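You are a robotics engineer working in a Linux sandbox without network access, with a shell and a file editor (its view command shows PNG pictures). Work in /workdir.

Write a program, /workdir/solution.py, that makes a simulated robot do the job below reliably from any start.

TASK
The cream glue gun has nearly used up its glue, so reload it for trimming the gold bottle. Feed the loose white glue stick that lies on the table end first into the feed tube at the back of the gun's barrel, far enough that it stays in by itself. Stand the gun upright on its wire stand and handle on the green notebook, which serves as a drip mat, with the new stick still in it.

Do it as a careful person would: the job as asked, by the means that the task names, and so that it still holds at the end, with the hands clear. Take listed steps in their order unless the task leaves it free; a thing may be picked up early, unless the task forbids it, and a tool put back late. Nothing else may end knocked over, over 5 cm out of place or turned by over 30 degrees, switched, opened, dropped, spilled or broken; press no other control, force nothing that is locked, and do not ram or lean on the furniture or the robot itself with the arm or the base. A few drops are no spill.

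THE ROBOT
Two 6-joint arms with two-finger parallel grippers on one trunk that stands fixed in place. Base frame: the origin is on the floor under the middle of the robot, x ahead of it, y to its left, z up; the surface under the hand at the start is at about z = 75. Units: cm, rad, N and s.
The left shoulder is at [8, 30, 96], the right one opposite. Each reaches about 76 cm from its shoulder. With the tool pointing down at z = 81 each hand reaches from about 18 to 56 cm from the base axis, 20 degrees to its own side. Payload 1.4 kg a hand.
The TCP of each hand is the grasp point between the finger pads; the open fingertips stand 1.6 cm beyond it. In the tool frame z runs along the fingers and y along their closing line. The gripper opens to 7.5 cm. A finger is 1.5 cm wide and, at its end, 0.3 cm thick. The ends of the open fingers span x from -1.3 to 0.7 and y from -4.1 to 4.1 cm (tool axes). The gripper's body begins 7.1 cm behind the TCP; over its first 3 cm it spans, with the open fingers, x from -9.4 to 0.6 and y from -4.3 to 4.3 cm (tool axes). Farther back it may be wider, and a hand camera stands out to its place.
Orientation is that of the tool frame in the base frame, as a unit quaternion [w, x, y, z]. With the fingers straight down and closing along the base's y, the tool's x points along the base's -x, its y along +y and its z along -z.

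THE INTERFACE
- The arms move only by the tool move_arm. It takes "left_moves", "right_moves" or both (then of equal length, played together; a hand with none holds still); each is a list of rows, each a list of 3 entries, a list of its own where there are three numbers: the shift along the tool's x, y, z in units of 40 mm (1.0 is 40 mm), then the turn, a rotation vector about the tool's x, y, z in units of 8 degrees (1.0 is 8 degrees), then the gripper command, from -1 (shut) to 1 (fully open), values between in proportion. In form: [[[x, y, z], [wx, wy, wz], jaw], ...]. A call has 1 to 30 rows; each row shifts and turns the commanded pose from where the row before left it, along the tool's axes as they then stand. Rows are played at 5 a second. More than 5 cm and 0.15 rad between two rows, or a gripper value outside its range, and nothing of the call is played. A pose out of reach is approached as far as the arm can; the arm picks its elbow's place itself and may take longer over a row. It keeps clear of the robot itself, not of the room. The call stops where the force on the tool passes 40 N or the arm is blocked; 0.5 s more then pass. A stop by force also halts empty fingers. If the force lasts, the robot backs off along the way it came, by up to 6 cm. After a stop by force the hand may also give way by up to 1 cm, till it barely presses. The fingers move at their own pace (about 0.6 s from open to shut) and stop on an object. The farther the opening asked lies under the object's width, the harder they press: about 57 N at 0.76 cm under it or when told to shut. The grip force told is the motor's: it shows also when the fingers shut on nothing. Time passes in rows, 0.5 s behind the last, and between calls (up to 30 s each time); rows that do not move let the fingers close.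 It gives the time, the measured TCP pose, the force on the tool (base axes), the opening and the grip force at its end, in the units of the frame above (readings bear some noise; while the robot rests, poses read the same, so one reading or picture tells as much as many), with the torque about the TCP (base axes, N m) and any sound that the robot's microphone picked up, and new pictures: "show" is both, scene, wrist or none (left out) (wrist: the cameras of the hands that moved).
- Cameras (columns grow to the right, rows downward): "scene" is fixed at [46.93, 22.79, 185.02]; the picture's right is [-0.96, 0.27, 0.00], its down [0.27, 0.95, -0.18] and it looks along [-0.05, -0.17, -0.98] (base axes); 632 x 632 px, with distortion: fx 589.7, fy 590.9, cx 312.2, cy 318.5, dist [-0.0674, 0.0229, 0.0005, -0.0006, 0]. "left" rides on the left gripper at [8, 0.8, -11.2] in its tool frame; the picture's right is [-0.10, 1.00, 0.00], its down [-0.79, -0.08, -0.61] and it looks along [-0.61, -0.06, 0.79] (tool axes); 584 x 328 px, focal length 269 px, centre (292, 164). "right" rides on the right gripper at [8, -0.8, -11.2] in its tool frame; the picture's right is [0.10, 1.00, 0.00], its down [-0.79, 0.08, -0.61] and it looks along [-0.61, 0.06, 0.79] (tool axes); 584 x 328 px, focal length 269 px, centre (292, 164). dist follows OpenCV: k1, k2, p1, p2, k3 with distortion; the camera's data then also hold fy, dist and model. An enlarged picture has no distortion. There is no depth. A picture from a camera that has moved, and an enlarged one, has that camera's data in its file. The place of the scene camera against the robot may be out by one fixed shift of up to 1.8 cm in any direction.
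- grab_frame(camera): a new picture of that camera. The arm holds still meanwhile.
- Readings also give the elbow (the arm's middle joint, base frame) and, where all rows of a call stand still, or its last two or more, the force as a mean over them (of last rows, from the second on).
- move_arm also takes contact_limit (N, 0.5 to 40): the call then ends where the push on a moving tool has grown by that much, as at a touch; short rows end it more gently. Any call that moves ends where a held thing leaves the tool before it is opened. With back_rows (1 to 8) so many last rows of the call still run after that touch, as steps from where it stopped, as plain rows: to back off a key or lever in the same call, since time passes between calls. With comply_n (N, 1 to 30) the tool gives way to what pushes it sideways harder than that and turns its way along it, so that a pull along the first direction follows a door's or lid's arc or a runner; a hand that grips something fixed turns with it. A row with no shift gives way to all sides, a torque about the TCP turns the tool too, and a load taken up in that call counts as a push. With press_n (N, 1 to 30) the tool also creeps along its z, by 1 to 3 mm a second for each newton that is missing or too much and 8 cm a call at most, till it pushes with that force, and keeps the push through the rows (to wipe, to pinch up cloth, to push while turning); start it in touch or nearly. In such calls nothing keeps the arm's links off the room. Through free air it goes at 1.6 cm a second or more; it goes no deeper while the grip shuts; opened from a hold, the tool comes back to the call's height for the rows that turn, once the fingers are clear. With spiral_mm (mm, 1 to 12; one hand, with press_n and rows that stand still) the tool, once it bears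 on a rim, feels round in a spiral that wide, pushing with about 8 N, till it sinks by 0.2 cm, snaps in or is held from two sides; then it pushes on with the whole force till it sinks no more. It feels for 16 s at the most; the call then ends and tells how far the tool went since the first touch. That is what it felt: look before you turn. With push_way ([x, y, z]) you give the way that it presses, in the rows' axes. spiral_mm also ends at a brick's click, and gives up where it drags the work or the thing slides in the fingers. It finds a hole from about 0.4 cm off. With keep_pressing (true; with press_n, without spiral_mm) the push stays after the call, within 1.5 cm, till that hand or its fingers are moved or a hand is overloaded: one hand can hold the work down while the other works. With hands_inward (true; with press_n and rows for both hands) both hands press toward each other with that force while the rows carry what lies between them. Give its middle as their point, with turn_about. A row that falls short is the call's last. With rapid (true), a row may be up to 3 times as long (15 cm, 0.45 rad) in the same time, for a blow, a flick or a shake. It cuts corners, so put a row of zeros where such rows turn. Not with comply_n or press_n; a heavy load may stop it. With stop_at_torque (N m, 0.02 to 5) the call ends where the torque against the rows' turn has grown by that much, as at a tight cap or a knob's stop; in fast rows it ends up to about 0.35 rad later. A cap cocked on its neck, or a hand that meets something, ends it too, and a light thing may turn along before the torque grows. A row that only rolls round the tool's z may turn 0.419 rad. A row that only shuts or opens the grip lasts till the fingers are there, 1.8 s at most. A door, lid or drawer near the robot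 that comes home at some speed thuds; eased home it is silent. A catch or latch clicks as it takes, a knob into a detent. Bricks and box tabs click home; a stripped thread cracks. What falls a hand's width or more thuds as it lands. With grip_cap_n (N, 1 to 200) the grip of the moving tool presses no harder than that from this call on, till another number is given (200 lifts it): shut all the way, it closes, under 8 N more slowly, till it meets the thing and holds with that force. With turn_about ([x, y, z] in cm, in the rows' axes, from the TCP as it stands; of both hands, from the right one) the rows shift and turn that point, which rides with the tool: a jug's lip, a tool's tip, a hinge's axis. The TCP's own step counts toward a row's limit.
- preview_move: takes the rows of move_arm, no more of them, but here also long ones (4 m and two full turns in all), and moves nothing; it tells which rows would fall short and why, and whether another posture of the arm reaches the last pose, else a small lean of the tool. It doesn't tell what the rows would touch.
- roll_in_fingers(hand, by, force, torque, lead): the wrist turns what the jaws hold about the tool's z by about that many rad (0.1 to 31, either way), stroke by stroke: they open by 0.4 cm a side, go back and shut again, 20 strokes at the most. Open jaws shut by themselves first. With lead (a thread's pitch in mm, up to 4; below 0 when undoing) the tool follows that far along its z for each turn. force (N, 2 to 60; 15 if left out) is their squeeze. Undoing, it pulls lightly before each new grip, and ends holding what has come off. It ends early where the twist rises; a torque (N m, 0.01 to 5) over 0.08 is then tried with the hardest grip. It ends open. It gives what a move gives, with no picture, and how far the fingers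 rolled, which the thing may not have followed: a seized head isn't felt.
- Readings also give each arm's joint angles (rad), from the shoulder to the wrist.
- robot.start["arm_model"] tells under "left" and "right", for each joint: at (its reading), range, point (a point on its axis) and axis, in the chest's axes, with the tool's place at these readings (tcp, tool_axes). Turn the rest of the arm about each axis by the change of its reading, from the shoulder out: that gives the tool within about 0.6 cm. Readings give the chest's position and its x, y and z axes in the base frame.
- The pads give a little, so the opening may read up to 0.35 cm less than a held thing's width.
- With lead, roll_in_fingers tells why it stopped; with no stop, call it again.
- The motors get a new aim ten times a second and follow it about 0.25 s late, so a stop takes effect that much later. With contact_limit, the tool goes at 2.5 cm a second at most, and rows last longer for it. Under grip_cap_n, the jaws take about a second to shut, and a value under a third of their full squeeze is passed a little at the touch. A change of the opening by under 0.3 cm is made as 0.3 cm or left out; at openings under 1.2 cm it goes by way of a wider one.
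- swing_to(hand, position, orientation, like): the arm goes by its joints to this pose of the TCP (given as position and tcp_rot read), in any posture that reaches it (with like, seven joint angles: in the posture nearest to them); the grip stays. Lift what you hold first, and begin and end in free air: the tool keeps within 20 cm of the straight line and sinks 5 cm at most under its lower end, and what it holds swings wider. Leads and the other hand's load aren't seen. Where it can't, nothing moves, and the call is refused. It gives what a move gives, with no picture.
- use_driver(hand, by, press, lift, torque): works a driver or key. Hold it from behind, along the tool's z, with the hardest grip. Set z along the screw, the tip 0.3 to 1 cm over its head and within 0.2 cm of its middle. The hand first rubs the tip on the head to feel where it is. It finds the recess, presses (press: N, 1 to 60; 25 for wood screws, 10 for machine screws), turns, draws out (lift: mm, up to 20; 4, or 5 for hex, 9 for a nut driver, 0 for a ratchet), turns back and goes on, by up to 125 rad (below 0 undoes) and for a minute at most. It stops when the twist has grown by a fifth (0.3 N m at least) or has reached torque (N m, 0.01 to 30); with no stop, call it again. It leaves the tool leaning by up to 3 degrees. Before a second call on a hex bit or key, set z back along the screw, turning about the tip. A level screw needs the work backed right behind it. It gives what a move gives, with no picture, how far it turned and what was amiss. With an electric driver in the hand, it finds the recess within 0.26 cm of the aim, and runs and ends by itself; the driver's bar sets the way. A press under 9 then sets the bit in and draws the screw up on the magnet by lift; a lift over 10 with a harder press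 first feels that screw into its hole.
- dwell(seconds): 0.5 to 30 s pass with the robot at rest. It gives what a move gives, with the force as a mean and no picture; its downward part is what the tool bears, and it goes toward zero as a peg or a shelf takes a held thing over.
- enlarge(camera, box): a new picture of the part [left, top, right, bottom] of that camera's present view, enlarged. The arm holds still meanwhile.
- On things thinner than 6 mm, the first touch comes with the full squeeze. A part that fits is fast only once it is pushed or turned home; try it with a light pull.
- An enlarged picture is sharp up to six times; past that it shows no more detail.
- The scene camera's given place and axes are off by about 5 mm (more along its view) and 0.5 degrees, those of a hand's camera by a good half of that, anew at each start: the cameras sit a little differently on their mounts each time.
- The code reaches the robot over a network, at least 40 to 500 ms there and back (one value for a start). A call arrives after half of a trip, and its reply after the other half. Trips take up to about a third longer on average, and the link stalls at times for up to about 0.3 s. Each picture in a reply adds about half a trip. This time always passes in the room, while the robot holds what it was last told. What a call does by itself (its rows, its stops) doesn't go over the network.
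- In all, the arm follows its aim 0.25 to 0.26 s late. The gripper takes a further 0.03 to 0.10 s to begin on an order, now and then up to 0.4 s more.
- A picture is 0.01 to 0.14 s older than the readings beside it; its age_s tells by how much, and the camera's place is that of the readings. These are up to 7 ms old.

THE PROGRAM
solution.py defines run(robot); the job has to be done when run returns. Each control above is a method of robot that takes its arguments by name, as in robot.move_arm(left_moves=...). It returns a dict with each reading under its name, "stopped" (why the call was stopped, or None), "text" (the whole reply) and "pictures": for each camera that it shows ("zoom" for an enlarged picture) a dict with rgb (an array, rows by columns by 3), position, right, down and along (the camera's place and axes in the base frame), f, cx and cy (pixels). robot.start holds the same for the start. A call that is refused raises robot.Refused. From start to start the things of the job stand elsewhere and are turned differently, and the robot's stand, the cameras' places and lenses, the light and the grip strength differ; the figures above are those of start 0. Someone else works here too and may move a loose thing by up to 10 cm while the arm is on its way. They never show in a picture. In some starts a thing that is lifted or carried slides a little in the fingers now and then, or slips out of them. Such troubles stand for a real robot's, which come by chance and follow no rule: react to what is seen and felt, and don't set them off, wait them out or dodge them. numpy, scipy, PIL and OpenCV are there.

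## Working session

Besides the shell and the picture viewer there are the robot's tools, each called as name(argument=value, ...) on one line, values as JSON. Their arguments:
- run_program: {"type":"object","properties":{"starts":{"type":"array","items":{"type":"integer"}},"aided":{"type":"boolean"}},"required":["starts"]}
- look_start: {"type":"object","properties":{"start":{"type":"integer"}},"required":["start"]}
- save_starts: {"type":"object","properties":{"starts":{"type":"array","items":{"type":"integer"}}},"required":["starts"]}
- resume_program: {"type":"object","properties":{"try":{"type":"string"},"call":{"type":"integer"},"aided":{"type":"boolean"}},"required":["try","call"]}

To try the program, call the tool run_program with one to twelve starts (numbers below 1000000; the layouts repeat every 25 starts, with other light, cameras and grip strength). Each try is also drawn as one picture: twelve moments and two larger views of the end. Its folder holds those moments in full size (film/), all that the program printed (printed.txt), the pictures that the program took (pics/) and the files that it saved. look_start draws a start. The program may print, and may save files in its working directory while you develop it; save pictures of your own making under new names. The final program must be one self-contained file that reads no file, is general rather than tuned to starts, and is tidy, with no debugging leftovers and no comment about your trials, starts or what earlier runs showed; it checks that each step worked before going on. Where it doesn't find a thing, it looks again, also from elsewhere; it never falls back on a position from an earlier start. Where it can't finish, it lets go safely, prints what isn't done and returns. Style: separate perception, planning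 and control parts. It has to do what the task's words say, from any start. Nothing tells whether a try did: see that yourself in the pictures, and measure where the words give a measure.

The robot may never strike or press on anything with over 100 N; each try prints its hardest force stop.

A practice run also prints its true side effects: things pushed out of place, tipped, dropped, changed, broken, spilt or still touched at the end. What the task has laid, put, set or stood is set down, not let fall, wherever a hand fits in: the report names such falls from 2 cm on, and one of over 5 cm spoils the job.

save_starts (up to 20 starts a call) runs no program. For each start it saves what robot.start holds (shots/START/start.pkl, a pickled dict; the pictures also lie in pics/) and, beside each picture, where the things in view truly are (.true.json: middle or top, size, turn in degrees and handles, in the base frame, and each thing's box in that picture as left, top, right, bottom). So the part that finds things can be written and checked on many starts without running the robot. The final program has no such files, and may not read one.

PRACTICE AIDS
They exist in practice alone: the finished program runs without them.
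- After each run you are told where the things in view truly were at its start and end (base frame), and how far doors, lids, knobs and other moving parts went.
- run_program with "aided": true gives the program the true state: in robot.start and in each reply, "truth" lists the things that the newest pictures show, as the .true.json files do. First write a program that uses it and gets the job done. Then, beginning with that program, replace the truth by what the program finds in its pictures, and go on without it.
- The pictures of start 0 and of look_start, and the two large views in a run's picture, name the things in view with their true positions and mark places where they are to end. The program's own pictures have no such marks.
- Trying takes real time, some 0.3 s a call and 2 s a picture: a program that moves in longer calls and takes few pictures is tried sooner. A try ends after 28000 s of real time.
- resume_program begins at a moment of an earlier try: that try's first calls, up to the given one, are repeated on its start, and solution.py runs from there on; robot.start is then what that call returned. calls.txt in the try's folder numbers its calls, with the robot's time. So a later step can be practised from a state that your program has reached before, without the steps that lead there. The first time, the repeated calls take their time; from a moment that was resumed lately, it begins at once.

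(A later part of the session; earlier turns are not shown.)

run_program(starts=[50,51,52,53,54,55,56,57,58,59], aided=true)

```text
start 50: the program ran to its end; ended at 191 s after 160 calls; force stops 0; side effects: glue gun tipped; glue gun was dropped, not set down; glue gun was let fall 23 cm into its place; picture: runs/018_start50/film.png
truly, at the start (base frame, cm): glue stick middle [50.0, -27.0, 75.5], turned 0.0 degrees; glue gun feed tube top [57.0, -6.2, 84.9], turned 0.0 degrees; glue gun middle [57.0, -7.3, 81.4], turned -90.0 degrees; notebook middle [54.6, 34.2, 75.6], turned 164.0 degrees; glue gun trigger middle [57.0, -8.4, 79.4], slid to -0.0 (shut 0.0, open 1.4); wooden gift tag middle [64.5, -39.0, 75.1], turned -78.0 degrees; red satin ribbon middle [70.0, -26.6, 75.2], its own corners [[58.4, -25.2, 75.0], [58.7, -28.9, 75.0], [81.4, -27.5, 75.7], [81.4, -24.2, 75.1]], 100% lying open; gold rhinestone strip middle [71.4, -20.9, 75.1], its own corners [[60.1, -21.8, 75.1], [60.3, -23.2, 75.1], [82.9, -20.7, 75.1], [82.7, -19.2, 75.1]], 100% lying open; box lid middle [67.5, -51.0, 80.2], turned -84.0 degrees; wire stand middle [57.0, -0.8, 76.0], turned to -0.0 degrees (shut 0.0, open 62.0); gift box middle [67.5, -51.0, 77.6], turned -84.0 degrees; silver rhinestone strip middle [70.2, 8.0, 75.1], its own corners [[59.6, 11.7, 75.1], [59.2, 10.2, 75.1], [81.1, 5.1, 75.1], [81.5, 6.6, 75.1]], 100% lying open; gold rosette middle [77.5, -31.0, 75.4], turned -80.0 degrees; silver rosette middle [80.0, -35.5, 75.4], turned -60.0 degrees; glue stick cup middle [66.5, -63.5, 78.0], turned -90.0 degrees
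truly, at the end (base frame, cm): glue stick middle [75.5, 12.1, 76.6], turned 37.0 degrees; glue gun feed tube top [72.6, 16.4, 76.8], turned 129.0 degrees; glue gun middle [69.2, 15.1, 76.9], turned -87.0 degrees; notebook middle [54.6, 34.2, 75.6], turned 164.0 degrees; box lid middle [67.5, -51.0, 80.2], turned -84.0 degrees; wooden gift tag middle [64.5, -39.0, 75.1], turned -78.0 degrees
truly, parts that move: glue gun trigger slides from 0 (shut) to 14 (open) mm: -0 at the start, -0 to -0 on the way, -0 at the end; wire stand turns from 0 (shut) to 62 (open) degrees: -0 at the start, -0 to 0.1 on the way, 0.1 at the end; heat switch slides from 0 (shut) to 6 (open) mm: 0 at the start, 0 to 0 on the way, 0 at the end; red socket switch turns from -11 (shut) to 11 (open) degrees: 11 at the start, 11 to 11 on the way, 11 at the end
fault f_mid(.5,22)
Trouble: the glue gun has slipped out of the fingers.
Trouble: the fallen glue gun is out of reach.
Trouble: the fallen glue gun is out of reach.
Trouble: the fallen glue gun is out of reach.
Trouble: the fallen glue gun is out of reach.
Trouble: the fallen glue gun is out of reach.
Trouble: the fallen glue gun is out of reach.
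Trouble: the fallen glue gun is out of reach.
Trouble: the fallen glue gun is out of reach.
Trouble: the fallen glue gun is out of reach.
Trouble: the fallen glue gun is out of reach.
Trouble: the fallen glue gun is out of reach.
Trouble: the fallen glue gun is out of reach.
Trouble: the fallen glue gun is out of reach.
Trouble: the fallen glue gun is out of reach.
Trouble: the fallen glue gun is out of reach.
Not done: the gun was not seen to stand on the notebook.

start 51: the program ran to its end; ended at 731 s after 623 calls; force stops 0; side effects: none; picture: runs/018_start51/film.png
truly, at the start (base frame, cm): glue stick middle [45.0, -27.0, 75.5], turned 0.0 degrees; glue gun feed tube top [52.0, -6.2, 84.9], turned 0.0 degrees; glue gun middle [52.0, -7.3, 81.4], turned -90.0 degrees; notebook middle [55.2, 37.8, 75.6], turned -155.0 degrees; heat switch middle [50.3, -9.5, 82.0], slid to 0.0 (shut 0.0, open 0.6); wooden gift tag middle [59.5, -39.0, 75.1], turned -78.0 degrees; glue gun trigger middle [52.0, -8.4, 79.4], slid to -0.0 (shut 0.0, open 1.4); red satin ribbon middle [65.0, -26.6, 75.2], its own corners [[53.4, -25.2, 75.0], [53.7, -28.9, 75.0], [76.4, -27.5, 75.7], [76.4, -24.2, 75.1]], 100% lying open; gold rhinestone strip middle [66.4, -20.9, 75.1], its own corners [[55.1, -21.8, 75.1], [55.3, -23.2, 75.1], [77.9, -20.7, 75.1], [77.7, -19.2, 75.1]], 100% lying open; box lid middle [62.5, -51.0, 80.2], turned -84.0 degrees; gift box middle [62.5, -51.0, 77.6], turned -84.0 degrees; wire stand middle [52.0, -0.8, 76.0], turned to -0.0 degrees (shut 0.0, open 62.0); gold rosette middle [72.5, -31.0, 75.4], turned -80.0 degrees; silver rhinestone strip middle [65.2, 8.0, 75.1], its own corners [[54.6, 11.7, 75.1], [54.2, 10.2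, 75.1], [76.1, 5.1, 75.1], [76.5, 6.6, 75.1]], 100% lying open; silver rosette middle [75.0, -35.5, 75.4], turned -60.0 degrees; paint dish middle [72.0, 52.0, 76.7], turned -90.0 degrees
truly, at the end (base frame, cm): glue stick middle [51.2, -8.7, 87.5], turned 115.0 degrees; glue gun feed tube top [51.2, -4.5, 84.9], turned -1.0 degrees; glue gun middle [51.2, -5.5, 81.4], turned -91.0 degrees; notebook middle [55.2, 37.8, 75.6], turned -155.0 degrees; box lid middle [62.5, -51.0, 80.2], turned -84.0 degrees; wooden gift tag middle [59.5, -39.0, 75.1], turned -78.0 degrees; gift box middle [62.5, -51.0, 77.6], turned -84.0 degrees; glue stick cup middle [61.5, -63.5, 78.0], turned -90.0 degrees
truly, parts that move: heat switch slides from 0 (shut) to 6 (open) mm: 0 at the start, 0 to 0 on the way, 0 at the end; glue gun trigger slides from 0 (shut) to 14 (open) mm: -0 at the start, -0 to -0 on the way, -0 at the end; wire stand turns from 0 (shut) to 62 (open) degrees: -0 at the start, -0 to 0.5 on the way, -0 at the end
fault f_topple(1)
Trouble: the stick did not stay in the feed tube.
Trouble: the glue stick is out of reach.
Trouble: the glue stick is out of reach.
Trouble: the glue stick is out of reach.
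Trouble: the glue stick is out of reach.
Trouble: the glue stick is out of reach.
Trouble: the glue stick is out of reach.
Trouble: the glue stick is out of reach.
Trouble: the glue stick is out of reach.
Trouble: the glue stick is out of reach.
Trouble: the glue stick is out of reach.
Trouble: the glue stick is out of reach.
Trouble: the glue stick is out of reach.
Trouble: the glue stick is out of reach.
Trouble: the glue stick is out of reach.
Trouble: the glue stick is out of reach.
Not done: the stick is not in the gun, and the gun is not on the notebook.

start 52: the program ran to its end; ended at 433 s after 234 calls; force stops 0; side effects: notebook was pushed out of place; glue gun was dropped, not set down; glue gun was let fall 6 cm into its place; picture: runs/018_start52/film.png
truly, at the start (base frame, cm): glue stick middle [45.0, -27.0, 75.5], turned 0.0 degrees; glue gun feed tube top [52.0, -6.2, 84.9], turned 0.0 degrees; glue gun middle [52.0, -7.3, 81.4], turned -90.0 degrees; notebook middle [45.8, 27.0, 75.6], turned 114.0 degrees; heat switch middle [50.3, -9.5, 82.0], slid to 0.0 (shut 0.0, open 0.6); wooden gift tag middle [59.5, -39.0, 75.1], turned -78.0 degrees; glue gun trigger middle [52.0, -8.4, 79.4], slid to -0.0 (shut 0.0, open 1.4); red satin ribbon middle [65.0, -26.6, 75.2], its own corners [[53.4, -25.2, 75.0], [53.7, -28.9, 75.0], [76.4, -27.5, 75.7], [76.4, -24.2, 75.1]], 100% lying open; gold rhinestone strip middle [66.4, -20.9, 75.1], its own corners [[55.1, -21.8, 75.1], [55.3, -23.2, 75.1], [77.9, -20.7, 75.1], [77.7, -19.2, 75.1]], 100% lying open; box lid middle [62.5, -51.0, 80.2], turned -84.0 degrees; gift box middle [62.5, -51.0, 77.6], turned -84.0 degrees; wire stand middle [52.0, -0.8, 76.0], turned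 to -0.0 degrees (shut 0.0, open 62.0); gold rosette middle [72.5, -31.0, 75.4], turned -80.0 degrees; silver rhinestone strip middle [65.2, 8.0, 75.1], its own corners [[54.6, 11.7, 75.1], [54.2, 10.2, 75.1], [76.1, 5.1, 75.1], [76.5, 6.6, 75.1]], 100% lying open; paint dish middle [72.0, 52.0, 76.7], turned -90.0 degrees; glue stick cup middle [61.5, -63.5, 78.0], turned -90.0 degrees
truly, at the end (base frame, cm): glue stick middle [42.0, 29.4, 88.2], turned 172.0 degrees; glue gun feed tube top [39.4, 26.3, 85.3], turned 141.0 degrees; glue gun middle [40.2, 27.4, 82.0], turned 51.0 degrees; notebook middle [40.0, 26.7, 75.6], turned 111.0 degrees; heat switch middle [42.9, 28.0, 82.8], slid to -0.0 (shut 0.0, open 0.6); glue gun trigger middle [41.1, 28.4, 80.1], slid to -0.0 (shut 0.0, open 1.4); wire stand middle [34.9, 20.7, 77.0], turned to 62.0 degrees (shut 0.0, open 62.0); box lid middle [62.5, -51.0, 80.2], turned -84.0 degrees; wooden gift tag middle [59.5, -39.0, 75.1], turned -78.0 degrees; gift box middle [62.5, -51.0, 77.6], turned -84.0 degrees; glue stick cup middle [61.5, -63.5, 78.0], turned -90.0 degrees
truly, parts that move: heat switch slides from 0 (shut) to 6 (open) mm: 0 at the start, 0 to 0 on the way, -0 at the end; glue gun trigger slides from 0 (shut) to 14 (open) mm: -0 at the start, -0 to -0 on the way, -0 at the end; wire stand turns from 0 (shut) to 62 (open) degrees: -0 at the start, -0 to 62 on the way, 62 at the end; dial turns from 0 (shut) to 355 (open) degrees: 0 at the start, 0 to 0 on the way, 0 at the end
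fault f_mid(1,9)
Trouble: the glue gun has slipped out of the fingers.
Done: the stick is 4.5 cm deep in the gun, which stands on the notebook.

start 53: the program ran to its end; ended at 971 s after 466 calls; force stops 0; side effects: none; picture: runs/018_start53/film.png
truly, at the start (base frame, cm): glue stick middle [45.0, -27.0, 75.5], turned 0.0 degrees; glue gun feed tube top [52.0, -6.2, 84.9], turned 0.0 degrees; glue gun middle [52.0, -7.3, 81.4], turned -90.0 degrees; notebook middle [47.3, 25.0, 75.6], turned -122.0 degrees; heat switch middle [50.3, -9.5, 82.0], slid to 0.0 (shut 0.0, open 0.6); wooden gift tag middle [59.5, -39.0, 75.1], turned -78.0 degrees; glue gun trigger middle [52.0, -8.4, 79.4], slid to -0.0 (shut 0.0, open 1.4); red satin ribbon middle [65.0, -26.6, 75.2], its own corners [[53.4, -25.2, 75.0], [53.7, -28.9, 75.0], [76.4, -27.5, 75.7], [76.4, -24.2, 75.1]], 100% lying open; gold rhinestone strip middle [66.4, -20.9, 75.1], its own corners [[55.1, -21.8, 75.1], [55.3, -23.2, 75.1], [77.9, -20.7, 75.1], [77.7, -19.2, 75.1]], 100% lying open; box lid middle [62.5, -51.0, 80.2], turned -84.0 degrees; gift box middle [62.5, -51.0, 77.6], turned -84.0 degrees; wire stand middle [52.0, -0.8, 76.0], turned to -0.0 degrees (shut 0.0, open 62.0); gold rosette middle [72.5, -31.0, 75.4], turned -80.0 degrees; silver rhinestone strip middle [65.2, 8.0, 75.1], its own corners [[54.6, 11.7, 75.1], [54.2, 10.2, 75.1], [76.1, 5.1, 75.1], [76.5, 6.6, 75.1]], 100% lying open; silver rosette middle [75.0, -35.5, 75.4], turned -60.0 degrees; glue stick cup middle [61.5, -63.5, 78.0], turned -90.0 degrees
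truly, at the end (base frame, cm): glue stick middle [49.2, 20.6, 88.8], turned 91.0 degrees; glue gun feed tube top [46.9, 24.4, 86.2], turned 30.0 degrees; glue gun middle [47.5, 23.5, 82.7], turned -60.0 degrees; notebook middle [47.3, 25.0, 75.6], turned -122.0 degrees; wire stand middle [44.2, 29.1, 77.3], turned to -0.0 degrees (shut 0.0, open 62.0); heat switch middle [47.1, 20.7, 83.3], slid to 0.0 (shut 0.0, open 0.6); glue gun trigger middle [48.1, 22.5, 80.7], slid to -0.0 (shut 0.0, open 1.4); box lid middle [62.5, -51.0, 80.2], turned -84.0 degrees; wooden gift tag middle [59.5, -39.0, 75.1], turned -78.0 degrees; gift box middle [62.5, -51.0, 77.6], turned -84.0 degrees; glue stick cup middle [61.5, -63.5, 78.0], turned -90.0 degrees
truly, parts that move: heat switch slides from 0 (shut) to 6 (open) mm: 0 at the start, 0 to 0 on the way, 0 at the end; glue gun trigger slides from 0 (shut) to 14 (open) mm: -0 at the start, -0 to -0 on the way, -0 at the end; wire stand turns from 0 (shut) to 62 (open) degrees: -0 at the start, -0 to 20.1 on the way, -0 at the end
fault f_topple_first(-1)
Trouble: the glue gun has slipped out of the fingers.
Trouble: the glue gun has slipped out of the fingers.
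Trouble: the glue gun is not where it was.
Trouble: the glue gun is not where it was.
Trouble: the glue gun is not where it was.
Trouble: the glue gun is not where it was.
Trouble: the glue gun is not where it was.
Trouble: the glue gun is not where it was.
Trouble: the glue gun is not where it was.
Trouble: the glue gun is not where it was.
Trouble: the glue gun has slipped out of the fingers.
Done: the stick is 3.8 cm deep in the gun, which stands on the notebook.

start 54: the program ran to its end; ended at 147 s after 135 calls; force stops 0; side effects: none; picture: runs/018_start54/film.png
truly, at the start (base frame, cm): glue stick middle [55.0, -27.0, 75.5], turned 0.0 degrees; glue gun feed tube top [62.0, -6.2, 84.9], turned 0.0 degrees; glue gun middle [62.0, -7.3, 81.4], turned -90.0 degrees; notebook middle [65.1, 27.7, 75.6], turned -46.0 degrees; heat switch middle [60.3, -9.5, 82.0], slid to 0.0 (shut 0.0, open 0.6); glue gun trigger middle [62.0, -8.4, 79.4], slid to -0.0 (shut 0.0, open 1.4); wooden gift tag middle [69.5, -39.0, 75.1], turned -78.0 degrees; red satin ribbon middle [75.0, -26.6, 75.2], its own corners [[63.4, -25.2, 75.0], [63.7, -28.9, 75.0], [86.4, -27.5, 75.7], [86.4, -24.2, 75.1]], 100% lying open; wire stand middle [62.0, -0.8, 76.0], turned to -0.0 degrees (shut 0.0, open 62.0); box lid middle [72.5, -51.0, 80.2], turned -84.0 degrees; gold rhinestone strip middle [76.4, -20.9, 75.1], its own corners [[65.1, -21.8, 75.1], [65.3, -23.2, 75.1], [87.9, -20.7, 75.1], [87.7, -19.2, 75.1]], 100% lying open; gift box middle [72.5, -51.0, 77.6], turned -84.0 degrees; silver rhinestone strip middle [75.2, 8.0, 75.1], its own corners [[64.6, 11.7, 75.1], [64.2, 10.2, 75.1], [86.1, 5.1, 75.1], [86.5, 6.6, 75.1]], 100% lying open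; gold rosette middle [82.5, -31.0, 75.4], turned -80.0 degrees
truly, at the end (base frame, cm): glue stick middle [69.8, 28.9, 88.8], turned 163.0 degrees; glue gun feed tube top [65.5, 27.7, 86.2], turned 106.0 degrees; glue gun middle [66.5, 28.0, 82.7], turned 16.0 degrees; notebook middle [65.1, 27.7, 75.6], turned -46.0 degrees; wire stand middle [60.3, 26.2, 77.3], turned to 0.6 degrees (shut 0.0, open 62.0)
truly, parts that move: heat switch slides from 0 (shut) to 6 (open) mm: 0 at the start, 0 to 0 on the way, 0 at the end; glue gun trigger slides from 0 (shut) to 14 (open) mm: -0 at the start, -0 to -0 on the way, -0 at the end; wire stand turns from 0 (shut) to 62 (open) degrees: -0 at the start, -0 to 0.6 on the way, 0.6 at the end; dial turns from 0 (shut) to 355 (open) degrees: 0 at the start, 0 to 0 on the way, 0 at the end
fault f_short(2.0);f_book(6,-5)
Done: the stick is 5.9 cm deep in the gun, which stands on the notebook.

start 55: the program ran to its end; ended at 893 s after 707 calls; force stops 0; side effects: none; picture: runs/018_start55/film.png
truly, at the start (base frame, cm): glue stick middle [45.0, -27.0, 75.5], turned 0.0 degrees; glue gun feed tube top [52.0, -6.2, 84.9], turned 0.0 degrees; glue gun middle [52.0, -7.3, 81.4], turned -90.0 degrees; notebook middle [42.1, 24.2, 75.6], turned 100.0 degrees; heat switch middle [50.3, -9.5, 82.0], slid to 0.0 (shut 0.0, open 0.6); wooden gift tag middle [59.5, -39.0, 75.1], turned -78.0 degrees; glue gun trigger middle [52.0, -8.4, 79.4], slid to -0.0 (shut 0.0, open 1.4); red satin ribbon middle [65.0, -26.6, 75.2], its own corners [[53.4, -25.2, 75.0], [53.7, -28.9, 75.0], [76.4, -27.5, 75.7], [76.4, -24.2, 75.1]], 100% lying open; gold rhinestone strip middle [66.4, -20.9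, 75.1], its own corners [[55.1, -21.8, 75.1], [55.3, -23.2, 75.1], [77.9, -20.7, 75.1], [77.7, -19.2, 75.1]], 100% lying open; box lid middle [62.5, -51.0, 80.2], turned -84.0 degrees; gift box middle [62.5, -51.0, 77.6], turned -84.0 degrees; wire stand middle [52.0, -0.8, 76.0], turned to -0.0 degrees (shut 0.0, open 62.0); gold rosette middle [72.5, -31.0, 75.4], turned -80.0 degrees; silver rhinestone strip middle [65.2, 8.0, 75.1], its own corners [[54.6, 11.7, 75.1], [54.2, 10.2, 75.1], [76.1, 5.1, 75.1], [76.5, 6.6, 75.1]], 100% lying open; silver rosette middle [75.0, -35.5, 75.4], turned -60.0 degrees; paint dish middle [72.0, 52.0, 76.7], turned -90.0 degrees
truly, at the end (base frame, cm): glue stick middle [53.3, -11.3, 88.1], turned -34.0 degrees; glue gun feed tube top [53.5, -5.9, 84.9], turned -2.0 degrees; glue gun middle [53.5, -7.0, 81.4], turned -92.0 degrees; notebook middle [42.1, 24.2, 75.6], turned 100.0 degrees; box lid middle [62.5, -51.0, 80.2], turned -84.0 degrees; wooden gift tag middle [59.5, -39.0, 75.1], turned -78.0 degrees; gift box middle [62.5, -51.0, 77.6], turned -84.0 degrees
truly, parts that move: heat switch slides from 0 (shut) to 6 (open) mm: 0 at the start, 0 to 0 on the way, 0 at the end; glue gun trigger slides from 0 (shut) to 14 (open) mm: -0 at the start, -0 to -0 on the way, -0 at the end; wire stand turns from 0 (shut) to 62 (open) degrees: -0 at the start, -0 to 0.8 on the way, -0 at the end
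fault f_stick_way()
Trouble: the glue stick is not in the fingers.
Trouble: the glue stick is not in the fingers.
Trouble: the glue gun is nowhere to be seen.
Trouble: the glue gun is nowhere to be seen.
Trouble: the glue gun is nowhere to be seen.
Trouble: the glue gun is nowhere to be seen.
Trouble: the glue gun is nowhere to be seen.
Trouble: the glue gun is nowhere to be seen.
Trouble: the glue gun is nowhere to be seen.
Trouble: the glue gun is nowhere to be seen.
Trouble: the glue gun is nowhere to be seen.
Trouble: the glue gun is nowhere to be seen.
Trouble: the glue gun is nowhere to be seen.
Trouble: the glue gun is nowhere to be seen.
Trouble: the glue gun is nowhere to be seen.
Trouble: the glue gun is nowhere to be seen.
Not done: the gun was not seen to stand on the notebook.

start 56: the program ran to its end; ended at 552 s after 368 calls; force stops 0; side effects: glue gun tipped; glue gun was dropped, not set down; glue gun was let fall 10 cm into its place; picture: runs/018_start56/film.png
truly, at the start (base frame, cm): glue stick middle [55.0, -27.0, 75.5], turned 0.0 degrees; glue gun feed tube top [62.0, -6.2, 84.9], turned 0.0 degrees; glue gun middle [62.0, -7.3, 81.4], turned -90.0 degrees; notebook middle [60.3, 31.1, 75.6], turned 91.0 degrees; glue gun trigger middle [62.0, -8.4, 79.4], slid to -0.0 (shut 0.0, open 1.4); wooden gift tag middle [69.5, -39.0, 75.1], turned -78.0 degrees; red satin ribbon middle [75.0, -26.6, 75.2], its own corners [[63.4, -25.2, 75.0], [63.7, -28.9, 75.0], [86.4, -27.5, 75.7], [86.4, -24.2, 75.1]], 100% lying open; wire stand middle [62.0, -0.8, 76.0], turned to -0.0 degrees (shut 0.0, open 62.0); box lid middle [72.5, -51.0, 80.2], turned -84.0 degrees; gold rhinestone strip middle [76.4, -20.9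, 75.1], its own corners [[65.1, -21.8, 75.1], [65.3, -23.2, 75.1], [87.9, -20.7, 75.1], [87.7, -19.2, 75.1]], 100% lying open; gift box middle [72.5, -51.0, 77.6], turned -84.0 degrees; silver rhinestone strip middle [75.2, 8.0, 75.1], its own corners [[64.6, 11.7, 75.1], [64.2, 10.2, 75.1], [86.1, 5.1, 75.1], [86.5, 6.6, 75.1]], 100% lying open; gold rosette middle [82.5, -31.0, 75.4], turned -80.0 degrees
truly, at the end (base frame, cm): glue stick middle [76.0, -9.6, 76.6], turned 23.0 degrees; glue gun feed tube top [74.3, -4.8, 76.8], turned 103.0 degrees; glue gun middle [70.7, -5.2, 76.8], turned -101.0 degrees; notebook middle [60.3, 31.1, 75.6], turned 91.0 degrees
truly, parts that move: glue gun trigger slides from 0 (shut) to 14 (open) mm: -0 at the start, -0 to -0 on the way, -0 at the end; wire stand turns from 0 (shut) to 62 (open) degrees: -0 at the start, -0 to 0.2 on the way, -0 at the end; heat switch slides from 0 (shut) to 6 (open) mm: 0 at the start, 0 to 0 on the way, 0 at the end
fault f_topple(1)
Trouble: the glue gun has slipped out of the fingers.
Trouble: the glue gun is not where it was.
Trouble: the glue gun is not where it was.
Trouble: the glue gun is not where it was.
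Trouble: the glue gun is not where it was.
Trouble: the glue gun is not where it was.
Trouble: the glue gun is not where it was.
Trouble: the glue gun is not where it was.
Trouble: the glue gun is not where it was.
Trouble: the glue gun is not where it was.
Trouble: the glue gun is not where it was.
Trouble: the glue gun is not where it was.
Trouble: the glue gun is not where it was.
Trouble: the glue gun is not where it was.
Trouble: the glue gun is not where it was.
Trouble: the glue gun is not where it was.
Not done: the gun was not seen to stand on the notebook.

start 57: the program ran to its end; ended at 589 s after 478 calls; force stops 0; side effects: stick was dropped, not set down; picture: runs/018_start57/film.png
truly, at the start (base frame, cm): glue stick middle [50.0, -27.0, 75.5], turned 0.0 degrees; glue gun feed tube top [57.0, -6.2, 84.9], turned 0.0 degrees; glue gun middle [57.0, -7.3, 81.4], turned -90.0 degrees; notebook middle [47.5, 31.4, 75.6], turned -48.0 degrees; glue gun trigger middle [57.0, -8.4, 79.4], slid to -0.0 (shut 0.0, open 1.4); wooden gift tag middle [64.5, -39.0, 75.1], turned -78.0 degrees; red satin ribbon middle [70.0, -26.6, 75.2], its own corners [[58.4, -25.2, 75.0], [58.7, -28.9, 75.0], [81.4, -27.5, 75.7], [81.4, -24.2, 75.1]], 100% lying open; gold rhinestone strip middle [71.4, -20.9, 75.1], its own corners [[60.1, -21.8, 75.1], [60.3, -23.2, 75.1], [82.9, -20.7, 75.1], [82.7, -19.2, 75.1]], 100% lying open; box lid middle [67.5, -51.0, 80.2], turned -84.0 degrees; wire stand middle [57.0, -0.8, 76.0], turned to -0.0 degrees (shut 0.0, open 62.0); gift box middle [67.5, -51.0, 77.6], turned -84.0 degrees; silver rhinestone strip middle [70.2, 8.0, 75.1], its own corners [[59.6, 11.7, 75.1], [59.2, 10.2, 75.1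], [81.1, 5.1, 75.1], [81.5, 6.6, 75.1]], 100% lying open; gold rosette middle [77.5, -31.0, 75.4], turned -80.0 degrees; silver rosette middle [80.0, -35.5, 75.4], turned -60.0 degrees; glue stick cup middle [66.5, -63.5, 78.0], turned -90.0 degrees
truly, at the end (base frame, cm): glue stick middle [62.0, -23.2, 75.9], turned -25.0 degrees; glue gun feed tube top [57.0, -5.8, 84.9], turned 2.0 degrees; glue gun middle [57.0, -6.9, 81.4], turned -88.0 degrees; notebook middle [47.5, 31.4, 75.6], turned -48.0 degrees; box lid middle [67.5, -51.0, 80.2], turned -84.0 degrees; wooden gift tag middle [64.5, -39.0, 75.1], turned -78.0 degrees
truly, parts that move: glue gun trigger slides from 0 (shut) to 14 (open) mm: -0 at the start, -0 to -0 on the way, -0 at the end; wire stand turns from 0 (shut) to 62 (open) degrees: -0 at the start, -0 to 0.6 on the way, -0 at the end; heat switch slides from 0 (shut) to 6 (open) mm: 0 at the start, 0 to 0 on the way, 0 at the end
fault f_stick_mouth()
Trouble: the glue stick is not in the fingers.
Trouble: the glue stick is out of reach.
Trouble: the glue stick is out of reach.
Trouble: the glue stick is out of reach.
Trouble: the glue stick is out of reach.
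Trouble: the glue stick is out of reach.
Trouble: the glue stick is out of reach.
Trouble: the glue stick is out of reach.
Trouble: the glue stick is out of reach.
Trouble: the glue stick is out of reach.
Trouble: the glue stick is out of reach.
Trouble: the glue stick is out of reach.
Trouble: the glue stick is out of reach.
Trouble: the glue stick is out of reach.
Trouble: the glue stick is out of reach.
Trouble: the glue stick is out of reach.
Not done: the stick is not in the gun, and the gun is not on the notebook.

start 58: the program ran to its end; ended at 258 s after 201 calls; force stops 0; side effects: none; picture: runs/018_start58/film.png
truly, at the start (base frame, cm): glue stick middle [50.0, -27.0, 75.5], turned 0.0 degrees; glue gun feed tube top [57.0, -6.2, 84.9], turned 0.0 degrees; glue gun middle [57.0, -7.3, 81.4], turned -90.0 degrees; notebook middle [56.6, 24.5, 75.6], turned -7.0 degrees; glue gun trigger middle [57.0, -8.4, 79.4], slid to -0.0 (shut 0.0, open 1.4); wooden gift tag middle [64.5, -39.0, 75.1], turned -78.0 degrees; red satin ribbon middle [70.0, -26.6, 75.2], its own corners [[58.4, -25.2, 75.0], [58.7, -28.9, 75.0], [81.4, -27.5, 75.7], [81.4, -24.2, 75.1]], 100% lying open; gold rhinestone strip middle [71.4, -20.9, 75.1], its own corners [[60.1, -21.8, 75.1], [60.3, -23.2, 75.1], [82.9, -20.7, 75.1], [82.7, -19.2, 75.1]], 100% lying open; box lid middle [67.5, -51.0, 80.2], turned -84.0 degrees; wire stand middle [57.0, -0.8, 76.0], turned to -0.0 degrees (shut 0.0, open 62.0); gift box middle [67.5, -51.0, 77.6], turned -84.0 degrees; silver rhinestone strip middle [70.2, 8.0, 75.1], its own corners [[59.6, 11.7, 75.1], [59.2, 10.2, 75.1], [81.1, 5.1, 75.1], [81.5, 6.6, 75.1]], 100% lying open; gold rosette middle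 [77.5, -31.0, 75.4], turned -80.0 degrees; silver rosette middle [80.0, -35.5, 75.4], turned -60.0 degrees; glue stick cup middle [66.5, -63.5, 78.0], turned -90.0 degrees
truly, at the end (base frame, cm): glue stick middle [58.8, 20.7, 88.8], turned 25.0 degrees; glue gun feed tube top [57.1, 24.7, 86.2], turned 26.0 degrees; glue gun middle [57.5, 23.7, 82.7], turned -64.0 degrees; notebook middle [56.6, 24.5, 75.6], turned -7.0 degrees; wire stand middle [54.7, 29.5, 77.3], turned to -0.0 degrees (shut 0.0, open 62.0); heat switch middle [57.0, 21.0, 83.3], slid to 0.0 (shut 0.0, open 0.6); glue gun trigger middle [58.0, 22.6, 80.7], slid to -0.0 (shut 0.0, open 1.4); box lid middle [67.5, -51.0, 80.2], turned -84.0 degrees; wooden gift tag middle [64.5, -39.0, 75.1], turned -78.0 degrees
truly, parts that move: glue gun trigger slides from 0 (shut) to 14 (open) mm: -0 at the start, -0 to -0 on the way, -0 at the end; wire stand turns from 0 (shut) to 62 (open) degrees: -0 at the start, -0 to 0.6 on the way, -0 at the end; heat switch slides from 0 (shut) to 6 (open) mm: 0 at the start, 0 to 0 on the way, 0 at the end; dial turns from 0 (shut) to 355 (open) degrees: 0 at the start, 0 to 0 on the way, 0 at the end
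fault f_gun(6,3);f_slide("first",1.2,12)
Trouble: the glue gun is not where it was.
Trouble: the stick and the feed tube can't be made out together.
Done: the stick is 4.0 cm deep in the gun, which stands on the notebook.

start 59: the program ran to its end; ended at 228 s after 184 calls; force stops 0; side effects: none; picture: runs/018_start59/film.png
truly, at the start (base frame, cm): glue stick middle [55.0, -27.0, 75.5], turned 0.0 degrees; glue gun feed tube top [62.0, -6.2, 84.9], turned 0.0 degrees; glue gun middle [62.0, -7.3, 81.4], turned -90.0 degrees; notebook middle [58.6, 32.6, 75.6], turned -39.0 degrees; glue gun trigger middle [62.0, -8.4, 79.4], slid to -0.0 (shut 0.0, open 1.4); wooden gift tag middle [69.5, -39.0, 75.1], turned -78.0 degrees; red satin ribbon middle [75.0, -26.6, 75.2], its own corners [[63.4, -25.2, 75.0], [63.7, -28.9, 75.0], [86.4, -27.5, 75.7], [86.4, -24.2, 75.1]], 100% lying open; wire stand middle [62.0, -0.8, 76.0], turned to -0.0 degrees (shut 0.0, open 62.0); box lid middle [72.5, -51.0, 80.2], turned -84.0 degrees; gold rhinestone strip middle [76.4, -20.9, 75.1], its own corners [[65.1, -21.8, 75.1], [65.3, -23.2, 75.1], [87.9, -20.7, 75.1], [87.7, -19.2, 75.1]], 100% lying open; gift box middle [72.5, -51.0, 77.6], turned -84.0 degrees; silver rhinestone strip middle [75.2, 8.0, 75.1], its own corners [[64.6, 11.7, 75.1], [64.2, 10.2, 75.1], [86.1, 5.1, 75.1], [86.5, 6.6, 75.1]], 100% lying open
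truly, at the end (base frame, cm): glue stick middle [62.9, 34.5, 88.8], turned -94.0 degrees; glue gun feed tube top [58.9, 32.7, 86.2], turned 114.0 degrees; glue gun middle [59.9, 33.1, 82.7], turned 24.0 degrees; notebook middle [58.6, 32.6, 75.6], turned -39.0 degrees; wire stand middle [54.0, 30.5, 77.3], turned to -0.0 degrees (shut 0.0, open 62.0); glue gun trigger middle [60.9, 33.6, 80.7], slid to -0.0 (shut 0.0, open 1.4); heat switch middle [62.6, 32.5, 83.3], slid to 0.0 (shut 0.0, open 0.6)
truly, parts that move: glue gun trigger slides from 0 (shut) to 14 (open) mm: -0 at the start, -0 to -0 on the way, -0 at the end; wire stand turns from 0 (shut) to 62 (open) degrees: -0 at the start, -0 to 0.7 on the way, -0 at the end; heat switch slides from 0 (shut) to 6 (open) mm: 0 at the start, 0 to 0 on the way, 0 at the end; dial turns from 0 (shut) to 355 (open) degrees: 0 at the start, 0 to 0 on the way, 0 at the end
fault f_gun(-2,-8);f_slide("late",0.6,6)
Trouble: the glue gun is not where it was.
Done: the stick is 3.9 cm deep in the gun, which stands on the notebook.
```

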